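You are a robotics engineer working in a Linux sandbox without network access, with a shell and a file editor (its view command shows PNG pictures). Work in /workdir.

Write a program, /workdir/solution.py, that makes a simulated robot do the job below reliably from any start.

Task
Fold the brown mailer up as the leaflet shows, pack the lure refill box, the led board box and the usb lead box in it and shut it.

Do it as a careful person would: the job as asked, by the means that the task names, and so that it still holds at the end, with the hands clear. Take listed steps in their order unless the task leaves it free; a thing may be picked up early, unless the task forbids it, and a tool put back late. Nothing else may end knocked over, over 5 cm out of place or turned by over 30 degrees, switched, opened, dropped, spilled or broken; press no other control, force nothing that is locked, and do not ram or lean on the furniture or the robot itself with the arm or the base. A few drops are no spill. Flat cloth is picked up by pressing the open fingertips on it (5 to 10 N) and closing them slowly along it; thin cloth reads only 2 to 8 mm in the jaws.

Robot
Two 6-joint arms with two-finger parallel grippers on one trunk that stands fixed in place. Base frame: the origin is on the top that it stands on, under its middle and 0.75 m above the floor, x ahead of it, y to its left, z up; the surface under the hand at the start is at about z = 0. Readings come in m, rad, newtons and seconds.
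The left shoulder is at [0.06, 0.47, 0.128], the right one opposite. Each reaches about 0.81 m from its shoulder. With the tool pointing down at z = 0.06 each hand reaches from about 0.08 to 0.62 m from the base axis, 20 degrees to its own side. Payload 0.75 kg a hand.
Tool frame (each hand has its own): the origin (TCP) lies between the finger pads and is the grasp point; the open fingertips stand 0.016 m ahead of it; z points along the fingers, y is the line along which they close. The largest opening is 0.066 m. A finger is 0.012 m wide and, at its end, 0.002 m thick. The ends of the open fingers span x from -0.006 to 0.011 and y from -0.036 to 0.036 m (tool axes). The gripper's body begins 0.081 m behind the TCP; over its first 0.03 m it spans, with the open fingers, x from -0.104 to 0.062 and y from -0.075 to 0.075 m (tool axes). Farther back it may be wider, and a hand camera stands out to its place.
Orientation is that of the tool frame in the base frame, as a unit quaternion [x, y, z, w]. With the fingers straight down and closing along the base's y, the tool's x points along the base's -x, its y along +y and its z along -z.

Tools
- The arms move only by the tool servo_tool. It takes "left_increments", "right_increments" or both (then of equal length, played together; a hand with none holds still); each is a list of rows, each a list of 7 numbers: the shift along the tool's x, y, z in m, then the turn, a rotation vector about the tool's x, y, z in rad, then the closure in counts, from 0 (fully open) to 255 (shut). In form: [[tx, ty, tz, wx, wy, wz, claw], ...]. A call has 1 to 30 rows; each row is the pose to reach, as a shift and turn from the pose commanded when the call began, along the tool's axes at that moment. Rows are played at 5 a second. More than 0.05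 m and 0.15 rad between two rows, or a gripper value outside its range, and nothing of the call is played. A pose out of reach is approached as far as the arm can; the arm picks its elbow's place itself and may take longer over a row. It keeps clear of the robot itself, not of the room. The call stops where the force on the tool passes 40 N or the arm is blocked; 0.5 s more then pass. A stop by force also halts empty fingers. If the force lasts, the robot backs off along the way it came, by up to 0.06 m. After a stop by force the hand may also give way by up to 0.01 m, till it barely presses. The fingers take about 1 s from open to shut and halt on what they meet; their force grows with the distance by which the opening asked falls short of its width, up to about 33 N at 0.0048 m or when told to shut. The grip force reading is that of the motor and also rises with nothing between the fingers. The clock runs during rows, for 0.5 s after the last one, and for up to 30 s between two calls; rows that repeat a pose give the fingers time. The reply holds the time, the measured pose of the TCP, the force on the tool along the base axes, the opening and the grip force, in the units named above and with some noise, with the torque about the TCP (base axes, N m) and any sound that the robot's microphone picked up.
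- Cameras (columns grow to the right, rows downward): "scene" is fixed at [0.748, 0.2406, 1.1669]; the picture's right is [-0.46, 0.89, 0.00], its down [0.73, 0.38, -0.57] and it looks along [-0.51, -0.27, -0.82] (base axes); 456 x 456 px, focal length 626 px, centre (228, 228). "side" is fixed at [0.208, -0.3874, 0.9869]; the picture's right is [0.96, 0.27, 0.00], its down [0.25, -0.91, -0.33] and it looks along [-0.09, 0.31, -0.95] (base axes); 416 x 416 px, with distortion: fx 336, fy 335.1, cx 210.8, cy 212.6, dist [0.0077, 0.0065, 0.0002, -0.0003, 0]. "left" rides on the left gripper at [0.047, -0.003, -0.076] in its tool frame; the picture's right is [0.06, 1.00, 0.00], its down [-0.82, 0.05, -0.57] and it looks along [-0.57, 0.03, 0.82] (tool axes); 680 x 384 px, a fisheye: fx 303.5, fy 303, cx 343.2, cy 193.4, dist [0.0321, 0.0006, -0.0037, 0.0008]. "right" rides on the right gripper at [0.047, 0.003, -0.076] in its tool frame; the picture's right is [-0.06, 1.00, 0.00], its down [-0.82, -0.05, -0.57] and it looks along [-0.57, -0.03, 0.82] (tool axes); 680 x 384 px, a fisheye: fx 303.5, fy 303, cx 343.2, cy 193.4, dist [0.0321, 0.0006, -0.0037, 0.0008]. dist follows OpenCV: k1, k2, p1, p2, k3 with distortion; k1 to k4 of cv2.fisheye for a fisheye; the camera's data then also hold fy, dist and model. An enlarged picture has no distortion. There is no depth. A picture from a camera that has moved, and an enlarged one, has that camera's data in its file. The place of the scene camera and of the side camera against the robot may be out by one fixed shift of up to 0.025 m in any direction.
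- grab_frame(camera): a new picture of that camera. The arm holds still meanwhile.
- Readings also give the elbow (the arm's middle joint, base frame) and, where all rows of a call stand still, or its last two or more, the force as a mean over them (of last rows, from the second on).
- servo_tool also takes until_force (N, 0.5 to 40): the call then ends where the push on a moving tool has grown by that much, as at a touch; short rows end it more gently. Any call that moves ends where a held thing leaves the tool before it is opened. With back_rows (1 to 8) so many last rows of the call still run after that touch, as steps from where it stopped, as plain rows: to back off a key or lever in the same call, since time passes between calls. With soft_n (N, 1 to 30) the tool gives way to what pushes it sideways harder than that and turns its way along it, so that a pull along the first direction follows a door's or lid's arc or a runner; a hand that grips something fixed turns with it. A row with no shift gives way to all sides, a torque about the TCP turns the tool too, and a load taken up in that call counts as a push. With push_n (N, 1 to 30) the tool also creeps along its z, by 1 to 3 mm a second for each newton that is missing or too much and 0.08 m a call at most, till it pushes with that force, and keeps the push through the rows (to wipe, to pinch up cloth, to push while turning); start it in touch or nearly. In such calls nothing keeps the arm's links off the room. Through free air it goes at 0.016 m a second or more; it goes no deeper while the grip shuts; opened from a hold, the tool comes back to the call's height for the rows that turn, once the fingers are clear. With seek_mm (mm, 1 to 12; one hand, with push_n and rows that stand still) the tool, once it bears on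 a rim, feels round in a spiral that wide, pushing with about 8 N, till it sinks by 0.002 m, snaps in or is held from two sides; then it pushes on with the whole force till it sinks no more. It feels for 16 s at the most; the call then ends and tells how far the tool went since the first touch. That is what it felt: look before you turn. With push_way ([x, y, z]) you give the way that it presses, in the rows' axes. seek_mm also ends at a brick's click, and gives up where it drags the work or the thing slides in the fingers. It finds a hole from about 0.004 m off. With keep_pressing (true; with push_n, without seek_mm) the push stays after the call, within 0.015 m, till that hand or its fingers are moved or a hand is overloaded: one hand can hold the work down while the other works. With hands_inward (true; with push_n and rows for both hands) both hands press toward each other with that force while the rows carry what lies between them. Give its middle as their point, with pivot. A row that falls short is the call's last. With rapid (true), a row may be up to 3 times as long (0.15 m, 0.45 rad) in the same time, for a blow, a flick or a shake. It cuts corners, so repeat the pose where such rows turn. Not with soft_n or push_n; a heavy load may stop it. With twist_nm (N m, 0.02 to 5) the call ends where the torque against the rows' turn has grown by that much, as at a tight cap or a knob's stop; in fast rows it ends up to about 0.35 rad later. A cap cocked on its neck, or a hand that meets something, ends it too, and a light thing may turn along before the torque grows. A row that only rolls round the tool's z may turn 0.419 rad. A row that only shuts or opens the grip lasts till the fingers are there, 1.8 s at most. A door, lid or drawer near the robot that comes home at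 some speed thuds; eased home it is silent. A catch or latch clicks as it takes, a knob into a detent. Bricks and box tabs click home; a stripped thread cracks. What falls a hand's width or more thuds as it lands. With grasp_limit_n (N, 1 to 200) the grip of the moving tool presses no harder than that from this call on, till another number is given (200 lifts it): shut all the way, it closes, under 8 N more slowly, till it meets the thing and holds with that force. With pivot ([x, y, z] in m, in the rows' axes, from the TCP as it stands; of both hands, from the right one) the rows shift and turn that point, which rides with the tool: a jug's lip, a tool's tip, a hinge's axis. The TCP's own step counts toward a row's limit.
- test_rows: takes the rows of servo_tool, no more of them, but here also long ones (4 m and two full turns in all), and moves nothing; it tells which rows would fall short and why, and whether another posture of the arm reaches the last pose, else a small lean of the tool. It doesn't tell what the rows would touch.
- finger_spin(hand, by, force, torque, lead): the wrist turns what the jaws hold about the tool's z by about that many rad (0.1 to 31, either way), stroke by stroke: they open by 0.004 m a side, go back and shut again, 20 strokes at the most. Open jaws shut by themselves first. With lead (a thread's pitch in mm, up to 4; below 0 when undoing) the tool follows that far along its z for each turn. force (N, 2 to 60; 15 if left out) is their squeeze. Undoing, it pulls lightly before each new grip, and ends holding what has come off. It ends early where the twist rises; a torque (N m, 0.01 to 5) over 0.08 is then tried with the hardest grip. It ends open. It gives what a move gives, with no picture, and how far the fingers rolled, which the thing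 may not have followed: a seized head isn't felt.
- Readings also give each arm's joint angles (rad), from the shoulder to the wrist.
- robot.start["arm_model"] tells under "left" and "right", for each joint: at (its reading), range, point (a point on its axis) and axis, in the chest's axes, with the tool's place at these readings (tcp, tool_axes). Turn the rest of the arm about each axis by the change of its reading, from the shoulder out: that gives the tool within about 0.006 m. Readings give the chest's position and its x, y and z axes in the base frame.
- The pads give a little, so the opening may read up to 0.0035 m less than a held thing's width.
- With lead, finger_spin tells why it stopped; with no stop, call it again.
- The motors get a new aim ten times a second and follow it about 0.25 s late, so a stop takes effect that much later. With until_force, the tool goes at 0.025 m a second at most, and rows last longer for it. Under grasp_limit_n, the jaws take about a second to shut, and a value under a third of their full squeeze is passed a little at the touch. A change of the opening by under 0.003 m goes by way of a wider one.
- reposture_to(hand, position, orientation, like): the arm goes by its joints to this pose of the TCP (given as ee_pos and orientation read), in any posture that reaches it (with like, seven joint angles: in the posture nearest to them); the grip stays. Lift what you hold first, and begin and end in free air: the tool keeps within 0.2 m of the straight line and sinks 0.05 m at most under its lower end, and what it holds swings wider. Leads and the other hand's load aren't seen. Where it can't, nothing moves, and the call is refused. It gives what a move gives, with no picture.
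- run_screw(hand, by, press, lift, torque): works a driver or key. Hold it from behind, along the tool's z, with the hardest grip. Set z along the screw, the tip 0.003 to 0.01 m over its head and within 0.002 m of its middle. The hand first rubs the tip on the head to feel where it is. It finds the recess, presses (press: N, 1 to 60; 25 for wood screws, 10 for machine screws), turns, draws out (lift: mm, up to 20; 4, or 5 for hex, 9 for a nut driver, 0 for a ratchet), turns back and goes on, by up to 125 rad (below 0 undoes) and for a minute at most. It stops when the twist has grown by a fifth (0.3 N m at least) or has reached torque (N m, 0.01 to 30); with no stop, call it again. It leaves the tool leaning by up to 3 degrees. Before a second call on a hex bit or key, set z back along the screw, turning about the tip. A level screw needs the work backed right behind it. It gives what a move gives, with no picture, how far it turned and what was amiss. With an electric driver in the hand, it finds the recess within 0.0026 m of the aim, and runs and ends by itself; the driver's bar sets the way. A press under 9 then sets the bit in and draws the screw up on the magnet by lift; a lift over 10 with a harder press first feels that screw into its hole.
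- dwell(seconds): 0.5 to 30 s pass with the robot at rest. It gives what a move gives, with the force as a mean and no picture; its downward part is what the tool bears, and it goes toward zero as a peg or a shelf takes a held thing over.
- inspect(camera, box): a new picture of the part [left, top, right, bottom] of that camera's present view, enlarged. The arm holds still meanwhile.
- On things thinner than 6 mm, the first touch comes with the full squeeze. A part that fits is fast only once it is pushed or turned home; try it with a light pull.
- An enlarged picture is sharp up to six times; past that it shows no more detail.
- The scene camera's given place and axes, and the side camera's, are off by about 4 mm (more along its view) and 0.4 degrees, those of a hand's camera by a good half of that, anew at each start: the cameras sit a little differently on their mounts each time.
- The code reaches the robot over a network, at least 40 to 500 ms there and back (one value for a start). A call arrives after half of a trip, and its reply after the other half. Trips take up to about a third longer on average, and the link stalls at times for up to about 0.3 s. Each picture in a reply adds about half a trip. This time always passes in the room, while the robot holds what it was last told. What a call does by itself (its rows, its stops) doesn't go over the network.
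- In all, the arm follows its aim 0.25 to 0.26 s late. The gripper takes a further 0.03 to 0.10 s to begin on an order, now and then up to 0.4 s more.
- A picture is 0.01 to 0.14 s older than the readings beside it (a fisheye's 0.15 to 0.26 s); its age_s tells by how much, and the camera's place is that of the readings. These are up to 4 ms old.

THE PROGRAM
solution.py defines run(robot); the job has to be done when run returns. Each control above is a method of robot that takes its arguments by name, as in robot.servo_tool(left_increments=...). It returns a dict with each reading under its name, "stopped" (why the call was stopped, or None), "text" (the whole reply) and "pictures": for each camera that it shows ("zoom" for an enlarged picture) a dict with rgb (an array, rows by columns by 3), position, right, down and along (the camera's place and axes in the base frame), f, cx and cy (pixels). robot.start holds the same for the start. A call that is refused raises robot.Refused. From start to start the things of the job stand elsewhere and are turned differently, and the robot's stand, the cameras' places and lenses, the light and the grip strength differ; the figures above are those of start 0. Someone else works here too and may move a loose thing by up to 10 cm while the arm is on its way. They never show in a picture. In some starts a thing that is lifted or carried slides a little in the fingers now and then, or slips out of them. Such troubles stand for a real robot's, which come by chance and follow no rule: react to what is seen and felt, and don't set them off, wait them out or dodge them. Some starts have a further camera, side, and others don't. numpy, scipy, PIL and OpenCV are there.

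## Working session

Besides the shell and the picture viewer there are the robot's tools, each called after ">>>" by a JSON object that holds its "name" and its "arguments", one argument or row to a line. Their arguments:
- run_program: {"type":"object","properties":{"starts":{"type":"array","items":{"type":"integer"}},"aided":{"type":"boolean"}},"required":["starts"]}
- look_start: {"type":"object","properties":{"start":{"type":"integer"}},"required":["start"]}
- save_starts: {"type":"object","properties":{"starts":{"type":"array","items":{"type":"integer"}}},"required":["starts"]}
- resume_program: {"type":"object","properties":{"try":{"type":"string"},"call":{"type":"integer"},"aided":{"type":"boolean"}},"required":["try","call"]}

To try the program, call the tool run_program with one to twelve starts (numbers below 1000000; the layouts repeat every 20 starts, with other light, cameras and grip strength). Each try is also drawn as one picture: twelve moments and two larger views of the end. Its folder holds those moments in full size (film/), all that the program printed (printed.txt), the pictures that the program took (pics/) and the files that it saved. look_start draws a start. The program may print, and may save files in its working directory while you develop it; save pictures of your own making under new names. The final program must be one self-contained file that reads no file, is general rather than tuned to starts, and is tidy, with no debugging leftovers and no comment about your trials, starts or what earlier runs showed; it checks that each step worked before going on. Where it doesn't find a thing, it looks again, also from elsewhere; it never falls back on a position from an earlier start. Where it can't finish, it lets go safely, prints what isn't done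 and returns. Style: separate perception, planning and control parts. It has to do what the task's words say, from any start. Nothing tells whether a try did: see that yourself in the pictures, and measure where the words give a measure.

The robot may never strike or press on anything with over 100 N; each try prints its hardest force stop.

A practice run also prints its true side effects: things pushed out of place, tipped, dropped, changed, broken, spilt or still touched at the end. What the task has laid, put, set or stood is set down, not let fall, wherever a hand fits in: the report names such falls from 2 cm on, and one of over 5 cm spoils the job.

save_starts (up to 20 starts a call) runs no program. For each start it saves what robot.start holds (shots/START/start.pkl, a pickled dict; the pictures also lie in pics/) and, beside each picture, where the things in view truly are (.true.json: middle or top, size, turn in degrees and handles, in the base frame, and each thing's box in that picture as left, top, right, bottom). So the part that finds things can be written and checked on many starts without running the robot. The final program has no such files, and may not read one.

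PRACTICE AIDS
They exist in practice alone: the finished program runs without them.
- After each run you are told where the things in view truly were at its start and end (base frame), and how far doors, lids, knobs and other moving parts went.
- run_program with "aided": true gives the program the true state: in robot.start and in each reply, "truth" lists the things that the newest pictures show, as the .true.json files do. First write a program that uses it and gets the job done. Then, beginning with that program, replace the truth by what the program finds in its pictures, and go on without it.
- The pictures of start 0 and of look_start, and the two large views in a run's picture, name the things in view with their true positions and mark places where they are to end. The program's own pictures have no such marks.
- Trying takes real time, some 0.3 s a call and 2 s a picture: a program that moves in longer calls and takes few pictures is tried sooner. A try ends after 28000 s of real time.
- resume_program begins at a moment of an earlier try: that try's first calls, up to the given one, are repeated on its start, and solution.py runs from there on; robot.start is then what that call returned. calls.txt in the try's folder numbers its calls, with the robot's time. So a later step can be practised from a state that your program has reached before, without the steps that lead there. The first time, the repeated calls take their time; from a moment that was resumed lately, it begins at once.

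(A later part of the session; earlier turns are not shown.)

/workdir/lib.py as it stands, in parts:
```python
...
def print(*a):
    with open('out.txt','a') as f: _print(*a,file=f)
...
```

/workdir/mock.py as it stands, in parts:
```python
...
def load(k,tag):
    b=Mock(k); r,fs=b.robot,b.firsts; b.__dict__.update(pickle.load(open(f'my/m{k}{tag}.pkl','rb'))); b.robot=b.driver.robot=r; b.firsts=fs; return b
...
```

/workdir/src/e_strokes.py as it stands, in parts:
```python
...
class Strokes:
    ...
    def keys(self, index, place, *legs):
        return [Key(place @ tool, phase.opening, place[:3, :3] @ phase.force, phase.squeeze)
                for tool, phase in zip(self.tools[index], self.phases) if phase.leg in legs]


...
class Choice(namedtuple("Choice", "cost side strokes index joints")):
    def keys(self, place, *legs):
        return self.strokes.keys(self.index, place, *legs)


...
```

```bash
cd /workdir && W=200 ./lg 057 33 "overfold', 'back" | head -40; ls runs/057_start33 runs/057_start33/film; cat src/e_planning.py src/e_tslides.py
```

```text
 plan ('overfold', 'back') 1.54 L:azi=120,lea=68,rol=270,fol=0.5,ris=0 R:x=158,y=0,azi=0,lea=40,rol=0 8s
  [118] glance sh0.74 mv [ 1.   3.8 -0.2]
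[120] set+grip r tip [166.7  -5.2 -12. ] err [  6.6  -6.8 -16.4] F [1. 1. 2.] op 59.8
   HEARD 121 {'heard': 'thud, thud'}
   TEXT 121 ['heard: thud, thud']
[126] fold l tip [-68.9 -10.   13.2] err [-14.4 -21.8 -20.7] F [-6.  2. -0.] op 0.3
  [132] NO sh0.02 mv [ 0.4 -0.6  0.4] FW~90 BW~90 TF~90 LFE~90
  [152] seen sh0.04 mv [-117.8  134.    -0.1] FW~90 BW~90 L~90 TF~90
Held up: the mailer cannot be made out.
  [170] seen sh0.04 mv [-83.7 114.4  14.9] FW~90 BW~90 L~90 TF~90
Held up: the mailer cannot be made out.
  [188] seen sh0.23 mv [-141.3  127.8   36.1] FW~90 L~90 TF~90 LFE~90
Held up: the mailer cannot be made out.
  [206] seen sh0.02 mv [-130.6 -118.8  -32.9] FW~90 L~90 TF~90 LFE~90
Held up: the mailer cannot be made out.
Not done: fold up the mailer's walls; pack the lure refill box; pack the led board box; pack the usb lead box; shut the mailer.
    snap 207 | BW=37? FW=70? ROW=-3? RWT=-2? | [525, -521, -679] -75 t168
== END FW=70 BW=80 call 207 t=492 cpu=162 @15:15:12 | BW=37? FW=70? ROW=-3? RWT=-2? | [525, -521, -679] -75 t168
runs/057_start33:
calls.txt
f207.png
film
film.png
o10.pkl
o102.pkl
o104.pkl
o110.pkl
o114.pkl
o118.pkl
o13.pkl
o132.pkl
o152.pkl
o170.pkl
o188.pkl
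o19.pkl
o206.pkl
o21.pkl
o28.pkl
o30.pkl
o37.pkl
o39.pkl
o48.pkl
o5.pkl
o51.pkl
o58.pkl
o60.pkl
o66.pkl
o69.pkl
o72.pkl
o79.pkl
o84.pkl
o97.pkl
out.txt
pics
printed.txt
solution.py
st

runs/057_start33/film:
00_0s.png
01_27s.png
02_48s.png
03_74s.png
04_99s.png
05_133s.png
06_158s.png
07_199s.png
08_255s.png
09_331s.png
10_403s.png
11_492s.png


# ======================================================================================
# Planning
# ======================================================================================

NO_FORCE = np.zeros(3)
Key = namedtuple("Key", "tool opening force squeeze", defaults=(NO_FORCE, 0.0))


def dense(keys, stride, swivel):
    """The keys with more put between them, so that no step shifts or turns the tool by more than given."""
    out = [keys[0]]
    for a, b in zip(keys, keys[1:]):
        step = difference(a.tool, b.tool)
        count = int(np.ceil(max(np.linalg.norm(step[:3]) / stride, np.linalg.norm(step[3:]) / swivel,
                                np.linalg.norm(b.force - a.force) / 5, abs(b.opening - a.opening) / (5 if b.force.any() else 9), 1e-3)))
        for share in np.arange(1, count + 1) / count:
            out.append(Key(nudged(a.tool, share * step), *(u + share * (v - u) for u, v in zip(a[1:], b[1:]))))
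    return out


def joint_path(waypoints, stride, swivel):
    """Joint angles along straight lines in joint space, spaced by the tool's shift and turn."""
    out = [waypoints[0]]
    for a, b in zip(waypoints, waypoints[1:]):
        shares = np.linspace(0, 1, 41)
        T = links(a + shares[:, None] * (b - a))[0]
        shift = np.linalg.norm(np.diff(T[:, :3, 3], axis=0), axis=1)
        angle = np.arccos(np.clip((np.sum(T[1:, :3, :3] * T[:-1, :3, :3], (1, 2)) - 1) / 2, -1, 1))
        length = np.cumsum([0, *np.maximum(np.maximum(shift / stride, angle / swivel), np.abs(b - a).max() / 40 / 0.15)])
        count = max(1, int(np.ceil(length[-1])))
        out += [a + share * (b - a) for share in np.interp(np.arange(1, count + 1) / count * length[-1], length, shares)]
    return np.array(out)


def openings_along(path, first, last):
    """On a way through the air the jaws shut at once, but open only from halfway on."""
    return np.where(np.arange(len(path)) < len(path) // 2, min(first, last), last).astype(float)


def make_card_points(spacing=7.0):
    """Points that cover the blank, and the panel of each."""
    grid = np.stack(np.meshgrid(np.arange(-224, 225, spacing), np.arange(-119, 286, spacing)), -1).reshape(-1, 2)
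    points, panels = [EDGES.point], [EDGES.panel]
    for index, panel in enumerate(PANELS.values()):
        inside = np.vstack([grid[panel.beyond(grid) < -2], panel.outline])
        points.append(np.column_stack([inside, np.full(len(inside), CARD / 2)]))
        panels.append(np.full(len(inside), index))
    return np.vstack(points), np.concatenate(panels)


CARD_POINTS, CARD_PANELS = make_card_points()


def card_points(frames):
    T = np.array([frames[name] for name in NAMES])[CARD_PANELS]
    return np.einsum("nij,nj->ni", T[:, :3, :3], CARD_POINTS) + T[:, :3, 3]


def box_gap(points, half):
    excess = np.abs(points) - half
    return np.linalg.norm(np.maximum(excess, 0), axis=-1) + np.minimum(excess.max(-1), 0)


def post_gap(points, centre, radius, height):
    return np.maximum(np.linalg.norm(points[..., :2] - centre[:2], axis=-1) - radius, points[..., 2] - height)


class Room:
    """The things that stay where they are. Gaps are measured from any stack of points."""

    CELL, CORNER, CELLS = 6.0, vec(-300, -620, 3), (190, 207, 60)

    def __init__(self, blank, board, leaflet, hands):
        """The table is only trusted under the hands' first places and a little beyond what stands on it."""
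        self.board, self.leaflet = board, leaflet
        corners = vec((-1, -1, 0), (-1, 1, 0), (1, 1, 0), (1, -1, 0)) / 2
        feet = [apply(blank, EDGES.point), apply(board, corners * BOARD_SIZE), apply(leaflet, corners * LEAFLET_SIZE),
                0.93 * np.array(hands), *(shoulder + corners * 2 * BASE_RADIUS for shoulder in SHOULDERS.values())]
        self.table = Polygon(np.vstack(feet)[:, :2])
        self.table.offsets += 40

    @staticmethod
    def pole_gap(points):
        way = unit(POLE_HIGH - POLE_LOW)
        offset = points - POLE_LOW
        shaft = np.linalg.norm(offset - np.maximum(offset @ way, 0)[..., None] * way, axis=-1) - POLE_RADIUS
        return np.minimum(shaft, post_gap(points, POLE_LOW, FOOT_RADIUS, POLE_LOW[2]))

    @staticmethod
    def base_gap(points):
        points = np.concatenate([points[..., :1], np.abs(points[..., 1:2]), points[..., 2:]], -1)
        shoulder = SHOULDERS["left"]
        return np.minimum.reduce([post_gap(points, shoulder, BASE_RADIUS, 170), post_gap(points, shoulder, PLATE_RADIUS, 25),
                                  box_gap(points - (shoulder * vec(1, 1, 0) - 135 * X), vec(75, 55, 75))])

    def things_gap(self, points):
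        local = apply(inverse(self.board), points)
        board = np.minimum(box_gap(local, BOARD_SIZE * vec(0.5, 0.5, 1)), box_gap(local, vec(52, 128, 30)))
        local = apply(inverse(self.leaflet), points)
        slope = (local + LEAFLET_SIZE[1] / 2 * Y) @ unit(vec(0, -LEAFLET_SIZE[2], LEAFLET_RUN))
        return np.minimum(board, np.maximum(box_gap(local, LEAFLET_SIZE * vec(0.5, 0.5, 1)), slope) - 10)

    def gap(self, points):
        """The robot keeps some distance from itself, which counts as part of it."""
        return np.minimum(np.minimum(self.pole_gap(points), self.base_gap(points)) - 15, self.things_gap(points))

    def fields(self):
        """The gap on a grid, for a hand and for card. Card that lies flat passes under the robot's feet."""
        points = np.moveaxis(np.indices(self.CELLS, np.float32), 0, -1) * self.CELL + self.CORNER
        pole, base, things = (np.array([gap(layer) for layer in points], np.float32)
                              for gap in (self.pole_gap, self.base_gap, self.things_gap))
        for_hand = np.minimum(np.minimum(pole, base) - 15, things)
        pole[:, :, 0], base[:, :, 0] = np.inf, base[:, :, 0] + 45
        return {"hand": for_hand, "card": np.minimum(np.minimum(pole, base), things)}

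    def coarse_gap(self, points, of="hand"):
        cells = np.moveaxis((points - self.CORNER) / self.CELL + 0.5, -1, 0).astype(int)
        return self.fields[of].ravel()[np.ravel_multi_index(cells, self.CELLS, mode="clip")]

    def card_gap(self, places, points, swing=0.0):
        """For a stack of places: how far these points of the mailer are from the fixed things, if it may swing by that angle."""
        points = points[np.unique(np.round(points / 22), axis=0, return_index=True)[1]]
        sweep = swing * np.linalg.norm(points[:, :2], axis=1)
        return np.concatenate([(self.coarse_gap(points @ np.swapaxes(part[:, :3, :3], 1, 2) + part[:, None, :3, 3], "card") - sweep).min(1)
                               for part in np.array_split(places, len(places) // 1000 + 1)])

    def support(self, places, spots):
        """For a stack of places: how far these spots of the mailer's plane lie within the table's rim."""
        xy = spots @ np.swapaxes(places[:, :2, :2], 1, 2) + places[:, None, :2, 3]
        return -self.table.beyond(xy).max(1)

    def arm_gap(self, chain, q, opening, coarse=False):
        """For a stack of postures: how far hand and arm are from the fixed things."""
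        skin, balls = hand_skin(chain.tool(q), opening), chain.spheres(q)
        arm = np.minimum(np.minimum(self.pole_gap(balls) - 15, self.things_gap(balls)), balls[..., 2]) - ARM_RADII
        return np.minimum((self.coarse_gap if coarse else self.gap)(skin).min((-1, -2)), arm.min(-1))


class Surroundings:
    """All that one arm has to keep clear of while it travels: room, table, card and the other arm."""

    def __init__(self, chain, room, card, other):
        self.chain, self.room, self.card, self.other = chain, room, card, other

    def gaps(self, path, opening):
        body = Body(self.chain, path, opening)
        gaps = np.minimum.reduce([self.room.arm_gap(self.chain, path, opening), body.skins[..., 2].min(1),
                                  body.gaps(self.other) - 50, wrist_radius(path) - 70])
        for i, (T, opening, balls) in enumerate(zip(body.tools, body.openings, body.balls)):
            gaps[i] = min(gaps[i], hand_distances(T, opening, self.card).min(),
                          (cdist(self.card[::5], balls[6:]) - ARM_RADII[6:]).min())
        return gaps

    def passable(self, waypoints, openings, ends, clearance):
        """Whether the way keeps so far clear; near its ends it may be as tight as they are."""
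        for stride in (70, 20):
            path = joint_path(waypoints, stride, stride / 200)
            travel = np.cumsum([0, *np.linalg.norm(np.diff(self.chain.tool(path)[:, :3, 3], axis=0), axis=1)])
            needed = np.minimum(ends[0] + clearance / 170 * travel, ends[1] + clearance / 170 * (travel[-1] - travel)) - 3
            if np.any(self.gaps(path, openings_along(path, *openings)) < np.minimum(needed, clearance)):
                return False
        return True

    def route(self, start, goal, openings, clearance, rng):
        """Waypoints in joint space from start to goal, or None."""
        ends = self.gaps(np.array([start, goal]), vec(min(openings), openings[1]))

        def drawn_off(q, up, back):
            T = self.chain.tool(q)
            return np.clip(self.chain.joints(nudged(T, vec(*(up * Z - back * T[:3, 2]), 0, 0, 0))), JOINT_LOW, JOINT_HIGH)

        def ways_out(q):
            tucked = q - vec(0, 0.45, -0.3, 0, 0, 0)
            return [[], [drawn_off(q, 60, 0)], [drawn_off(q, 30, 60)], [drawn_off(q, 150, 0)], [drawn_off(q, 90, 90)],
                    [drawn_off(q, 0, 110)], [drawn_off(q, 40, 30), np.clip(tucked, JOINT_LOW, JOINT_HIGH)]]

        exits = ways_out(start), ways_out(goal)
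        options = [a + b[::-1] for a, b in itertools.product(*exits)]
        for _ in range(90):
            high = (start + goal) / 2 + rng.normal(0, [0.5, 0.2, 0.3, 0.4, 0.3, 0.5]) - vec(0, 0.6, 0, 0, 0, 0)
            a, b = (ways[rng.integers(len(ways))] for ways in exits)
            options.append(a + [np.clip(high, JOINT_LOW, JOINT_HIGH)] + b[::-1])
        options = [[start, *vias, goal] for vias in options]
        for waypoints in sorted(options, key=lambda w: np.abs(np.diff(w, axis=0) * vec(2, 2, 2, 1, 1, 0.6)).max(1).sum()):
            if self.passable(waypoints, openings, ends, clearance):
                return waypoints[1:]
        return None


def viewpoints(chain, target, distances, tilts, count, rng):
    """Postures in which the hand's camera looks at the target."""
    azimuth, roll = rng.uniform(-np.pi, np.pi, (2, count))
    tilt = rad(rng.uniform(*tilts, count))
    camera = spin(2, azimuth) @ spin(1, np.pi - tilt) @ spin(2, roll)
    R = camera @ turn(Y * np.arctan2(-CAMERA_LOOKS[0], CAMERA_LOOKS[2]) * 0.75)
    eye = target - rng.uniform(*distances, (count, 1)) * camera[..., 2]
    q = chain.joints(stack_poses(R, eye - R @ CAMERA_AT))
    return q[joint_room(q) > 0.05]


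class Slides:
    """All places to which the mailer can be slid, on a grid through where it stands.

    It is led by its front wall, or by a side wall once the tuck flap hangs over the front one.
    While the front wall is too low to be pinched, the mailer is dragged by a fingertip and cannot be turned.
    """

    STRIDE, TURNS, REGRIP = 20.0, 36, 400.0

    def __init__(self, shape, place, chains, room, rng):
        self.chains, self.room, self.rng = chains, room, rng
        xs, ys = (np.arange(low, high, self.STRIDE) + (at - low) % self.STRIDE
                  for at, low, high in zip(place[:2, 3], (0, -330), (480, 330)))
        x, y, yaw = np.meshgrid(xs, ys, heading(place) + np.arange(self.TURNS) * 2 * np.pi / self.TURNS, indexing="ij")
        self.places = stack_poses(spin(2, yaw), np.stack([x, y, 0 * x], -1)).reshape(-1, 4, 4)
        start = np.abs(self.places - place).sum((1, 2)).argmin()
        gaps, swung = (room.card_gap(self.places, card_points(shape.frames), swing) for swing in (0, 0.08))
        support = room.support(self.places, PANELS["floor"].outline)
        free = np.flatnonzero((gaps >= min(gaps[start] - 3, 12)) & (support >= min(support[start] - 3, 0)))
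        self.dragged = shape.degrees("front") < 44
        self.grips = [(side, strokes, index) for strokes in self.handles(shape) for index in range(len(strokes.ways))
                      if strokes.sound(index) for side in chains]
        nodes = np.full((len(self.grips) + 1, x.size), -1)
        nodes[-1, free] = 0
        for layer, (side, strokes, index) in zip(nodes, self.grips):
            q = chains[side].joints(self.places[free] @ strokes.tools[index, [0, 2], None])
            able = np.flatnonzero(joint_room(q).min(0) > 0.04)
            layer[free[able[room.arm_gap(chains[side], q[1, able], 30.0, coarse=True) > 10]]] = 0
        self.layers, self.cells = np.nonzero(nodes == 0)
        nodes[self.layers, self.cells] = np.arange(len(self.cells))
        self.resting = nodes[-1]
        graph = self.graph(nodes.reshape(-1, *x.shape), 1 + 2 * ramp(swung, 25, 5) + 12 * ramp(swung, 3, -20))
        self.lengths, self.before = csgraph.dijkstra(graph, directed=False, indices=self.resting[start], return_predecessors=True)

    def handles(self, shape):
        if self.dragged:
            return [presses(shape, (-40, 40), [20], 9, [0], range(0, 360, 120))]
        if shape.degrees("tuck") < 25:
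            return [pinches(shape, "front", (-40, 40), [], (-30, 0, 30))]
        return [pinches(shape, ("outer", s), s * vec(2, 10), [], s * vec(40, 45), INNER_X - TOP_X + CARD) for s in SIDES]

    def graph(self, nodes, tightness):
        """Edges between neighbouring places under one grip, and from each grip to the mailer at rest."""
        held, edges = nodes[:-1], []
        steps = list(itertools.product((-1, 0, 1), (-1, 0, 1), [0] if self.dragged else (-1, 0, 1)))
        for step in steps[len(steps) // 2 + 1:]:
            padded = np.pad(held, ((0, 0), (1, 1), (1, 1), (0, 0)), constant_values=-1)
            edges.append((np.roll(padded, step, (1, 2, 3))[:, 1:-1, 1:-1], self.STRIDE * np.linalg.norm(step)))
        costs = vec(*(self.REGRIP / 2 + 100 * strokes.costs[index] + 30 * self.rng.random() for _, strokes, index in self.grips))
        edges.append((np.broadcast_to(nodes[-1], held.shape), costs[:, None, None, None]))
        a, b, weights = [], [], []
        for neighbours, cost in edges:
            linked = (held >= 0) & (neighbours >= 0)
            a.append(held[linked])
            b.append(neighbours[linked])
            weights.append(np.broadcast_to(cost, held.shape)[linked] * tightness[self.cells[a[-1]]])
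        return sparse.csr_matrix((np.concatenate(weights), (np.concatenate(a), np.concatenate(b))), (len(self.cells),) * 2)

    def toward(self, step, limit):
        """The first grip and its row of places on the way to where the step costs less than the limit, or None."""
        cells = np.flatnonzero(self.resting >= 0)
        cells = cells[np.isfinite(self.lengths[self.resting[cells]]) & (self.lengths[self.resting[cells]] > 0)]
        cells = cells[step.room_left(self.room, self.places[cells]) > 12]
        cells = self.rng.permutation(cells)[:3000]
        if not len(cells):
            return None
        efforts = self.lengths[self.resting[cells]] / 900
        hopes = step.promise(self.chains, self.places[cells]) + efforts
        found = []
        for _ in range(40):
            i = hopes.argmin()
            if not np.isfinite(hopes[i]) or len(found) == 4:
                break
            place = self.places[cells[i]]
            plan = step.choose(self.chains, self.room, place, margin=6)
            if plan and plan.cost < limit:
                found.append((plan.cost + efforts[i], cells[i]))
            apart = np.linalg.norm((self.places[cells] - place)[:, :2] @ np.diag([140, 0, 0, 1.0]), axis=(1, 2))
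            hopes = np.where(apart < 40, np.inf, hopes + 0.5 * ramp(apart, 130, 40) * (plan is None))
        if not found:
            return None
        way = [self.resting[min(found)[1]]]
        while self.before[way[-1]] >= 0:
            way.append(self.before[way[-1]])
        way = list(itertools.takewhile(lambda node: self.layers[node] < len(self.grips), way[-2::-1]))
        (side, strokes, index), places = self.grips[self.layers[way[0]]], self.places[self.cells[way]]
        return Choice(0, side, strokes, index, self.chains[side].joints(places[0] @ strokes.tools[index])), places
```

```bash
cd /workdir && ls runs/057_start33/pics | awk -F_ '$1>=100 && $1<=134' | tr '\n' ' '; sed -n 105,128p runs/057_start33/calls.txt; python3 - <<'E'
import pickle
for r,cs in (("057_start33",(114,118,119,120,121)),):
    for c in cs:
        try:
            d=pickle.load(open(f"runs/{r}/st/{c}.pkl","rb"))
            print(c,type(d), list(d.keys()) if isinstance(d,dict) else len(d))
        except Exception as e: print(c,e)
E
ls runs/057_start33/st | sort -n | tr '\n' ' '
```

```text
103_left.json 103_left.png 104_right.json 104_right.png 118_left.json 118_left.png 119_right.json 119_right.png 120_zoom.json 120_zoom.png 124_zoom.json 124_zoom.png 125_zoom.json 125_zoom.png 126_zoom.json 126_zoom.png 129_right.json 129_right.png 105 190.7 s servo_tool
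106 192.4 s servo_tool
107 198.6 s servo_tool
108 201.1 s servo_tool
109 201.2 s grab_frame
110 201.3 s inspect
111 203.8 s servo_tool
112 203.8 s inspect
113 204.0 s inspect
114 204.1 s inspect
115 211.8 s servo_tool
116 214.9 s servo_tool
117 215.0 s grab_frame
118 215.1 s grab_frame
119 217.4 s servo_tool
120 219.0 s servo_tool
121 220.2 s servo_tool
122 221.3 s servo_tool
123 222.5 s servo_tool
124 224.2 s servo_tool
125 228.4 s servo_tool
126 232.6 s servo_tool
127 242.2 s dwell
128 246.9 s servo_tool
114 [Errno 2] No such file or directory: 'runs/057_start33/st/114.pkl'
118 [Errno 2] No such file or directory: 'runs/057_start33/st/118.pkl'
119 [Errno 2] No such file or directory: 'runs/057_start33/st/119.pkl'
120 [Errno 2] No such file or directory: 'runs/057_start33/st/120.pkl'
121 [Errno 2] No such file or directory: 'runs/057_start33/st/121.pkl'
28.pkl 37.pkl 48.pkl 58.pkl 66.pkl 102.pkl 207.pkl 
```

View /workdir/runs/057_start33/film.png

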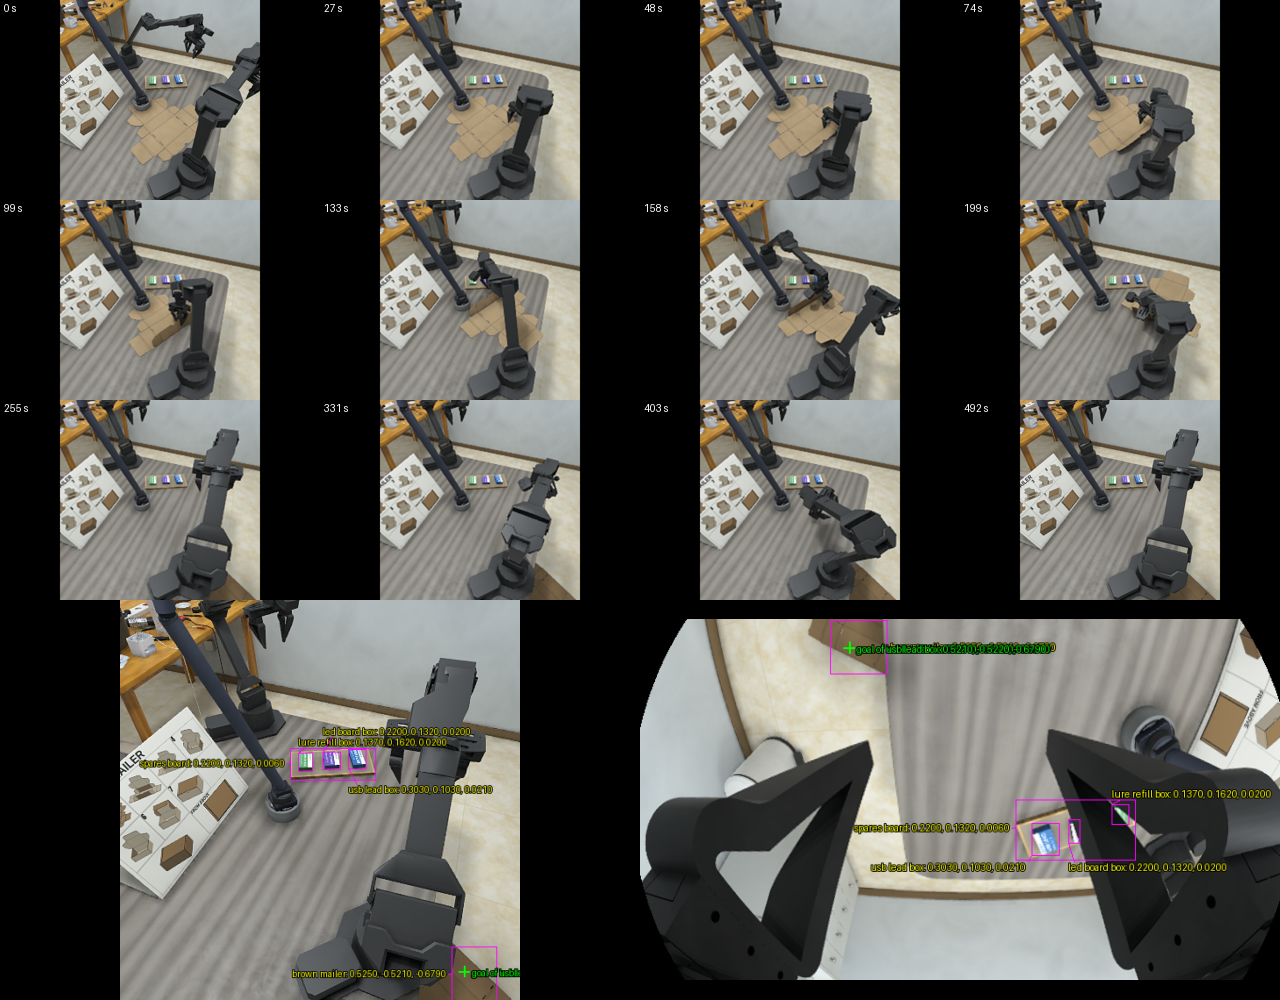

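```bash
cd /workdir && sed -n 1,330p src/e_strokes.py
```

```text
# ---- Strokes: what a hand does to the mailer, laid out in the mailer's own frame ----

TUCKED = 66
SIDE_WALL = ("outer", "top", "inner", "front ear", "back ear")
YIELDING = vec(*(2 if name[0] == "wing" else name in ("lid", "tuck") for name in NAMES))


class Shape:
    """The mailer folded in some way, in its own frame. A hand may brush the lid aside by so many millimetres."""

    def __init__(self, folds, place=np.eye(4), brush=0):
        self.folds, self.place, self.brush = folds, place, brush
        self.frames = Mailer(place, folds).frames()

    def degrees(self, name):
        return float(np.degrees(self.folds[name]))

    def but(self, changes):
        """The same with some creases at other angles, given in degrees."""
        return Shape({**self.folds, **{name: rad(angle) for name, angle in changes.items()}}, self.place, self.brush)

    def rocked(self, s, degrees):
        """The same tilted so that side s goes up, with its lowest point just off the table."""
        tilt = pose(turn(-s * rad(degrees) * Y))
        return Shape(self.folds, pose(p=(5 - apply(tilt, card_points(self.frames))[:, 2].min()) * Z) @ tilt, self.brush)

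    def toward(self, changes, count):
        """The shapes on the way from this one to those changes."""
        return [self.but({name: (1 - share) * self.degrees(name) + share * angle for name, angle in changes.items()})
                for share in np.linspace(0, 1, count)]

    def at(self, name, reach, along, depth=0.0):
        """Points given from a panel's hinge: toward its end, along the hinge, and off its middle plane (inward)."""
        panel = PANELS[name]
        return apply(self.frames[name], panel.hinge + scaled(reach, panel.outward) + scaled(along, panel.axis) + scaled(depth, Z))

    def way(self, name, direction):
        return self.frames[name][:3, :3] @ direction

    def cloud(self):
        """Points on the card and their panels; of what lies flat only a few, sunk out of the fingertips' way."""
        points = card_points(self.frames)
        raised = points[:, 2] > 6
        return (np.vstack([points[raised], points[~raised][::40] - 9 * Z]),
                np.append(CARD_PANELS[raised], CARD_PANELS[~raised][::40]))

    def behind(self, names, R, reach, along, opening=0.0, finger=0, gap=0.0):
        """Where a fingertip is when it just touches the first panel's outer face there, or its flank any of the panels."""
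        normal, spot = self.way(names[0], Z), self.at(names[0], reach, along, -CARD / 2)
        rim = np.vstack([apply(self.frames[name], EDGES.point[EDGES.panel == NAMES.index(name)] - CARD / 2 * Z) for name in names])
        local = ((rim - spot[..., None, :]) @ R + finger_end(opening, finger)[..., None, :]).astype(np.float32)
        depth = tip_extent(R, normal)
        for normals, offsets in list(zip(PIECE_NORMALS, piece_offsets(opening)))[:len(FINGERS):2]:
            slope = (normal @ R @ normals.T).astype(np.float32).T[..., None] + 1e-9
            passes = (offsets.astype(np.float32)[:, None, None] - np.moveaxis(local @ normals.T.astype(np.float32), -1, 0)) / slope
            enters, leaves = np.where(slope < 0, passes, -np.inf).max(0), np.where(slope > 0, passes, np.inf).min(0)
            depth = np.maximum(depth, np.where(enters < leaves, leaves, 0).max(-1))
        return spot - scaled(depth + gap, normal)


Phase = namedtuple("Phase", "leg shape opening force squeeze touching")


class Strokes:
    """Many ways to do one thing: the phases are common to all, the tool's poses differ."""

    MARGINS = vec(*[2] * len(FINGERS), *[8] * len(PALM))

    def __init__(self, touches, ways, costs, grip=(200, 200), wait=0, stride=9.0):
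        """grip limits the jaws' force as they take hold, and afterward; wait is how many seconds the crease is held.

        stride is how far the tool goes in one row while it folds.
        """
        self.touches, self.ways, self.costs = np.array([name in touches for name in NAMES]), ways, costs
        self.grip, self.wait, self.stride = grip, wait, stride
        self.phases, self.poses, self.verdicts = [], [], {}

    def add(self, leg, shape, R, point, opening, finger=0, force=NO_FORCE, squeeze=0.0, touching=True):
        """A phase with the end of one finger's pad (finger -1 or 1, 0 for between both) at the point."""
        self.poses.append(stack_poses(R, point - (R @ finger_end(opening, finger)[..., None])[..., 0]))
        self.phases.append(Phase(leg, shape, opening, force, squeeze, touching))

    def tools(self):
        return np.stack(self.poses, 1)

    def openings(self):
        return vec(*(phase.opening for phase in self.phases))

    def above_table(self):
        lows = np.min([hand_lows(tools, phase.opening) for tools, phase in zip(self.poses, self.phases)], 0)
        return (lows[:, :len(FINGERS)].min(1) > -2.5) & (lows[:, len(FINGERS):].min(1) > 8)

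    def clears(self, index, cloud=None):
        """Whether the hand keeps off all card but what its fingers are to touch; while it holds, off the card in the cloud."""
        for i, (tool, phase) in list(enumerate(zip(self.tools[index], self.phases)))[::-1]:
            points, panels = cloud if cloud and i >= self.holding[0] else phase.shape.cloud
            gaps = hand_distances(tool, phase.opening, points) + phase.shape.brush * YIELDING[panels]
            if phase.touching:
                gaps[:len(FINGERS), self.touches[panels]] = np.inf
            if (gaps.min(1) < self.MARGINS).any():
                return False
        return True

    def sound(self, index):
        if index not in self.verdicts:
            self.verdicts[index] = self.above_table[index] and self.clears(index)
        return self.verdicts[index]

    def swept(self, count=None):
        """The card in all shapes that it takes during the first so many phases."""
        clouds = [shape.cloud for shape in {id(phase.shape): phase.shape for phase in self.phases[:count]}.values()]
        points, panels = (np.concatenate(part) for part in zip(*clouds))
        kept = np.unique(np.round(points / 7) @ vec(1, 1e3, 1e6), return_index=True)[1]
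        return points[kept], panels[kept]

    def holding(self):
        """The phase in which a holding hand stays while the other works."""
        return [max(i for i, phase in enumerate(self.phases) if phase.leg in ("grip", "down", "shift"))]

    def shape_after(self, leg):
        return [phase.shape for phase in self.phases if phase.leg == leg][-1]

    def left_at(self, leg):
        """The shape in which the card comes to rest if the stroke is broken off in this leg."""
        first, reached = self.phases[0].shape, self.shape_after(leg)
        return first.but({name: max(settled(reached.degrees(name)), first.degrees(name)) for name in CREASES})

    def keys(self, index, place, *legs):
        return [Key(place @ tool, phase.opening, place[:3, :3] @ phase.force, phase.squeeze)
                for tool, phase in zip(self.tools[index], self.phases) if phase.leg in legs]


def combinations(**options):
    """All combinations of the options, as a record array."""
    return np.rec.fromarrays([grid.ravel() for grid in np.meshgrid(*options.values())], names=list(options))


def finger_end(opening, finger):
    return vec(TIP_X, 0, TIP) + scaled(finger * opening / 2, Y)


def leaning(outward, out, aside, flip):
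    """Tools that close along `outward` and lean that way by `out` and along the crease by `aside` degrees."""
    out, aside = rad(out), rad(aside)
    up = scaled(np.cos(aside), scaled(np.cos(out), Z) + scaled(np.sin(out), outward)) + scaled(np.sin(aside), np.cross(outward, Z))
    closing = scaled(flip, scaled(np.cos(out), outward) - scaled(np.sin(out), Z))
    return np.stack([np.cross(up, closing), closing, -up], -1)


def pointing(azimuth, lean, roll):
    """Tools whose hand leans toward the azimuth; all in degrees."""
    return spin(2, rad(azimuth)) @ spin(1, rad(lean)) @ spin(2, rad(roll)) @ np.diag([-1.0, 1, -1])


def tip_extent(R, direction):
    """How far the shut fingers' end stands out from its middle in a direction."""
    return np.abs(direction @ R) @ vec(6, 2.3, 0)


def settled(degrees):
    """About where a crease comes to rest after being folded so far."""
    return max(0.62 * degrees - 8, 0)


def stand_on(strokes, shape, R, anvil, opening, height, press):
    """The phases in which the inner fingertip comes straight down on the card from a height."""
    inner = -strokes.ways.flip
    strokes.add("hover", shape, R, anvil + height * Z, opening, inner)
    strokes.add("near", shape, R, anvil + 4 * Z, opening, inner)
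    strokes.add("set", shape, R, anvil, opening, inner, press / 5)
    strokes.add("set", shape, R, anvil, opening, inner, press)


def on_card(panel, ways, reach):
    """Where a fingertip stands on the flat card, so far from a panel's hinge."""
    return panel.hinge + scaled(ways.along, panel.axis) + reach * panel.outward + scaled(CARD / 2 + 6 * np.abs(np.sin(rad(ways.aside))), Z)


def pries(shape, tilt, press, inside):
    """Raise the flat front wall by an ear, which is gripped across: the inner fingertip drops into the slit behind it.

    That fingertip is set down so far inside the slit, with the hand tilted outward by some degrees.
    As the slit clings to it, the other one levers it out in the end.
    """
    panel, press, slit, width, lean, lever = PANELS["front"], -press * Z, 3.8, 56.4, 50, 13
    ways = combinations(along=(-103, 103), aside=(-32, -20, -10, 0, 10, 20, 32), flip=(-1, 1))
    touches = ["front", "floor", *((part, s) for part in ("front ear", "outer") for s in SIDES)]
    strokes = Strokes(touches, ways, np.abs(np.abs(ways.aside) - 12) / 40, grip=(25, 21), stride=3)
    R, inner, rest = leaning(-Y, tilt, ways.aside, ways.flip), -ways.flip, settled(lean)

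    def on_ear(wall, reach):
        return on_card(panel, ways, reach * np.cos(rad(wall))) + (reach * np.sin(rad(wall)) - 1) * Z

    def add(leg, wall, hand, point, opening, finger=inner, **more):
        strokes.add(leg, shape.but({"front": wall}), turn(panel.axis * rad(hand)) @ R, point, opening, finger, **more)

    stand_on(strokes, shape, R, on_card(panel, ways, slit - inside), OPEN, 16, press)
    for leg, angle in [("grip", 0)] * 4 + [("fold", angle) for angle in (1, 1.5, 2, 3, 5, *np.linspace(10, lean, 5))]:
        add(leg, angle, angle, on_ear(angle, slit), width, force=press, squeeze=14)
    for opening in (63, 63, lever):
        add("open", rest, lean, on_ear(lean, slit), opening, force=press / 4)
    for hand, lift in ((rest, 0), (-10, 1), (-10, 5), (-5, 35)):
        add("leave", rest, hand, on_ear(rest, slit + lever) + lift * Z, lever, -inner)
    return strokes


def scissors(shape, name, places, lean, grip):
    """One fingertip stands on a raised panel's crease while the other grips its end; then the hand rolls over.

    A panel that already stands steeply slides up the finger as the jaws shut, till it is pinched.
    """
    panel, start, press = PANELS[name], shape.degrees(name), -15 * Z
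    length, steep = panel.length, start > 32
    seat = max(length * np.cos(rad(start)) - 59.5, -0.8)
    after = shape.but({name: settled(lean + (78 if steep else start))})

    def span(lead):
        return max(length * (np.cos(rad(lead)) - 0.15 * np.sin(rad(lead))) - seat, 2)

    def add(leg, angle):
        lead = start + (90 - start) * steep * angle / lean
        turned, rolled = shape.but({name: lead + angle}), turn(panel.axis * rad(angle)) @ R
        point = anvil + 2.3 * np.sin(rad(angle)) * Z
        strokes.add(leg, turned, rolled, point, span(lead), inner, press, 12)
        return turned, rolled, point, span(lead)

    ways = combinations(along=places, aside=(-32, -16, 0, 16, 32), flip=(-1, 1))
    strokes = Strokes([name, panel.parent], ways, np.abs(ways.aside) / 40, grip=(grip, grip), stride=9 if steep else 3)
    R, inner, anvil = leaning(panel.outward, 0, ways.aside, ways.flip), -ways.flip, on_card(panel, ways, seat)
    stand_on(strokes, shape, R, anvil, min(span(start) + 22, 65), 14 + length * np.sin(rad(start)), press)
    add("grip", 0)
    add("fold", lean / 3)
    add("fold", lean * 2 / 3)
    turned, R, point, opening = add("fold", lean)
    strokes.add("open", turned, R, point, opening, inner, press / 3)
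    strokes.add("open", turned, R, point, OPEN, inner, press / 3)
    strokes.add("leave", after, R, point + 3 * Z, OPEN, inner)
    strokes.add("leave", after, R, point + 10 * Z - (50 if steep else 25) * R[..., 2], OPEN, inner)
    return strokes


def cracks(shape, name, places, angle):
    """Like a nutcracker: one fingertip stands well inside a raised wall, the other presses the wall down toward it."""
    panel, start, press, lean = PANELS[name], shape.degrees(name), -15 * Z, 32
    inside = min(58 - panel.length * np.cos(rad(start)), 44)
    ways = combinations(along=places, aside=(-32, -16, 0, 16, 32), flip=(-1, 1))
    strokes = Strokes([name, panel.parent], ways, np.abs(ways.aside) / 40, wait=10)
    after = shape.but({name: settled(angle) + 2})

    def span(wall, hand):
        wall, between = rad(wall), rad(wall - hand)
        at_tip = (inside * np.sin(wall) + CARD / 2) / np.sin(between)
        at_end = inside * np.cos(rad(hand)) + panel.length * (np.cos(between) - 0.14 * np.sin(between))
        return min(max(at_tip, at_end), 65)

    def add(leg, shape, hand, opening, **more):
        strokes.add(leg, shape, leaning(panel.outward, -hand, ways.aside, ways.flip), anvil, opening, -ways.flip, **more)

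    anvil = on_card(panel, ways, -inside)
    stand_on(strokes, shape, leaning(panel.outward, 0, ways.aside, ways.flip), anvil, 65, 77, press)
    for wall, hand in ((max(start, 85), lean / 2), (100, lean), (125, lean), (angle, lean)):
        add("fold", shape.but({name: wall}), hand, span(wall, hand), force=press, squeeze=3.0 * (wall > 100))
    add("open", shape.but({name: 125}), lean, span(125, lean), force=press / 2)
    add("open", after, lean, 65, force=press / 4)
    add("leave", after, 10, 65, force=press / 8)
    anvil = anvil + 75 * Z
    add("leave", after, 10, 65)
    return strokes


def pinches(shape, name, places, course, asides=range(-45, 46, 15), thickness=CARD):
    """Pinch a panel's end and lead it through a course of legs, shapes and forces."""
    panel, depth, wide = PANELS[name], 23 - thickness, thickness + 23
    ways = combinations(along=places, aside=asides, flip=(-1, 1))
    strokes = Strokes([name] if thickness == CARD else [(part, name[1]) for part in SIDE_WALL], ways, np.abs(ways.aside) / 60)
    held, grasp = leaning(panel.outward, 90, ways.aside, ways.flip), (name, panel.length - depth, ways.along, (thickness - CARD) / 2)
    R, spot = shape.way(name, held), shape.at(*grasp)
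    strokes.add("hover", shape, R, spot - scaled(depth - 2 + 26 / np.cos(rad(ways.aside)), R[..., 2]), wide, touching=False)
    strokes.add("near", shape, R, spot, wide)
    for leg, led, force in [("grip", shape, NO_FORCE), *course]:
        R, spot = led.way(name, held), led.at(*grasp)
        strokes.add(leg, led, R, spot, thickness, force=force, squeeze=9)
    strokes.add("open", led, R, spot, wide + 10)
    strokes.add("leave", led, R, spot - 45 * R[..., 2], wide + 10)
    return strokes


def then_straddle(strokes, shape, push):
    """Go on from pinches of the front wall: the outer finger stays against it, and the inner comes down on the floor."""
    del strokes.phases[-2:], strokes.poses[-2:]
    ways = strokes.ways
    R, anvil = leaning(-Y, 0, ways.aside, ways.flip), on_card(PANELS["front"], ways, -61)
    for leg, ahead, height, share in (("shift", 4, 40, 0), ("shift", 1, 8, 0), ("shift", 0, 0, 0.3), ("shift", 0, 0, 1),
                                      ("leave", 3, 5, 0), ("leave", 14, 40, 0), ("leave", 14, 80, 0)):
        strokes.add(leg, shape, R, anvil - ahead * Y - scaled(height / -R[:, 2, 2], R[..., 2]), OPEN, -ways.flip, -share * push * Z)
    return strokes


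def slip_under(strokes, shape, R, tip, aside):
    """The phases in which the shut fingers come down beside flat card, and go in under it once it is rocked up."""
    strokes.add("hover", shape, R, tip + 1.25 * aside + 20 * Z, 0, touching=False)
    strokes.add("near", shape, R, tip + aside, 0, touching=False)


def pushes(shape, crease, angle, names, spots, leans, wait=0, lifted=None, follows=(0, 0.25, 0.5), gives=0, rest=None, push=0):
    """Fold a crease to an angle by pushing on the first of the named panels from behind with the shut fingers.

    spots gives the fingertips' place on the panel (reach, along) for angles of the crease.
    Where the panel lies flat, lifted is the shape in which it rests on the fingers at first.
    The hand turns along with the panel by one of the shares in follows; the panel's parent gives by some degrees.
    Over the last stretch the arm adds a push of so many newtons.
    """
    first, name, parent = lifted or shape, names[0], PANELS[crease].parent
    start, hinge = first.degrees(crease), shape.way(crease, PANELS[crease].axis)
    way, after = first.toward({crease: angle}, 8), shape.but({crease: rest or max(settled(angle - 6), start)})
    if gives:
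        way = [pushed.but({parent: min(shape.degrees(parent), 85) + gives * np.cos(pushed.folds[crease])}) for pushed in way]
        after = after.but({parent: min(shape.degrees(parent), 76)})
    ways = combinations(azimuth=range(0, 360, 15), lean=leans, roll=range(0, 360, 45), follow=follows, rise=(0, 20)[:1 + bool(gives)])

    def turned(pushed):
        share = (pushed.degrees(crease) - start) / (angle - start)
        follow = Rotation.from_rotvec(scaled(ways.follow * share * rad(angle - start), hinge)).as_matrix()
```

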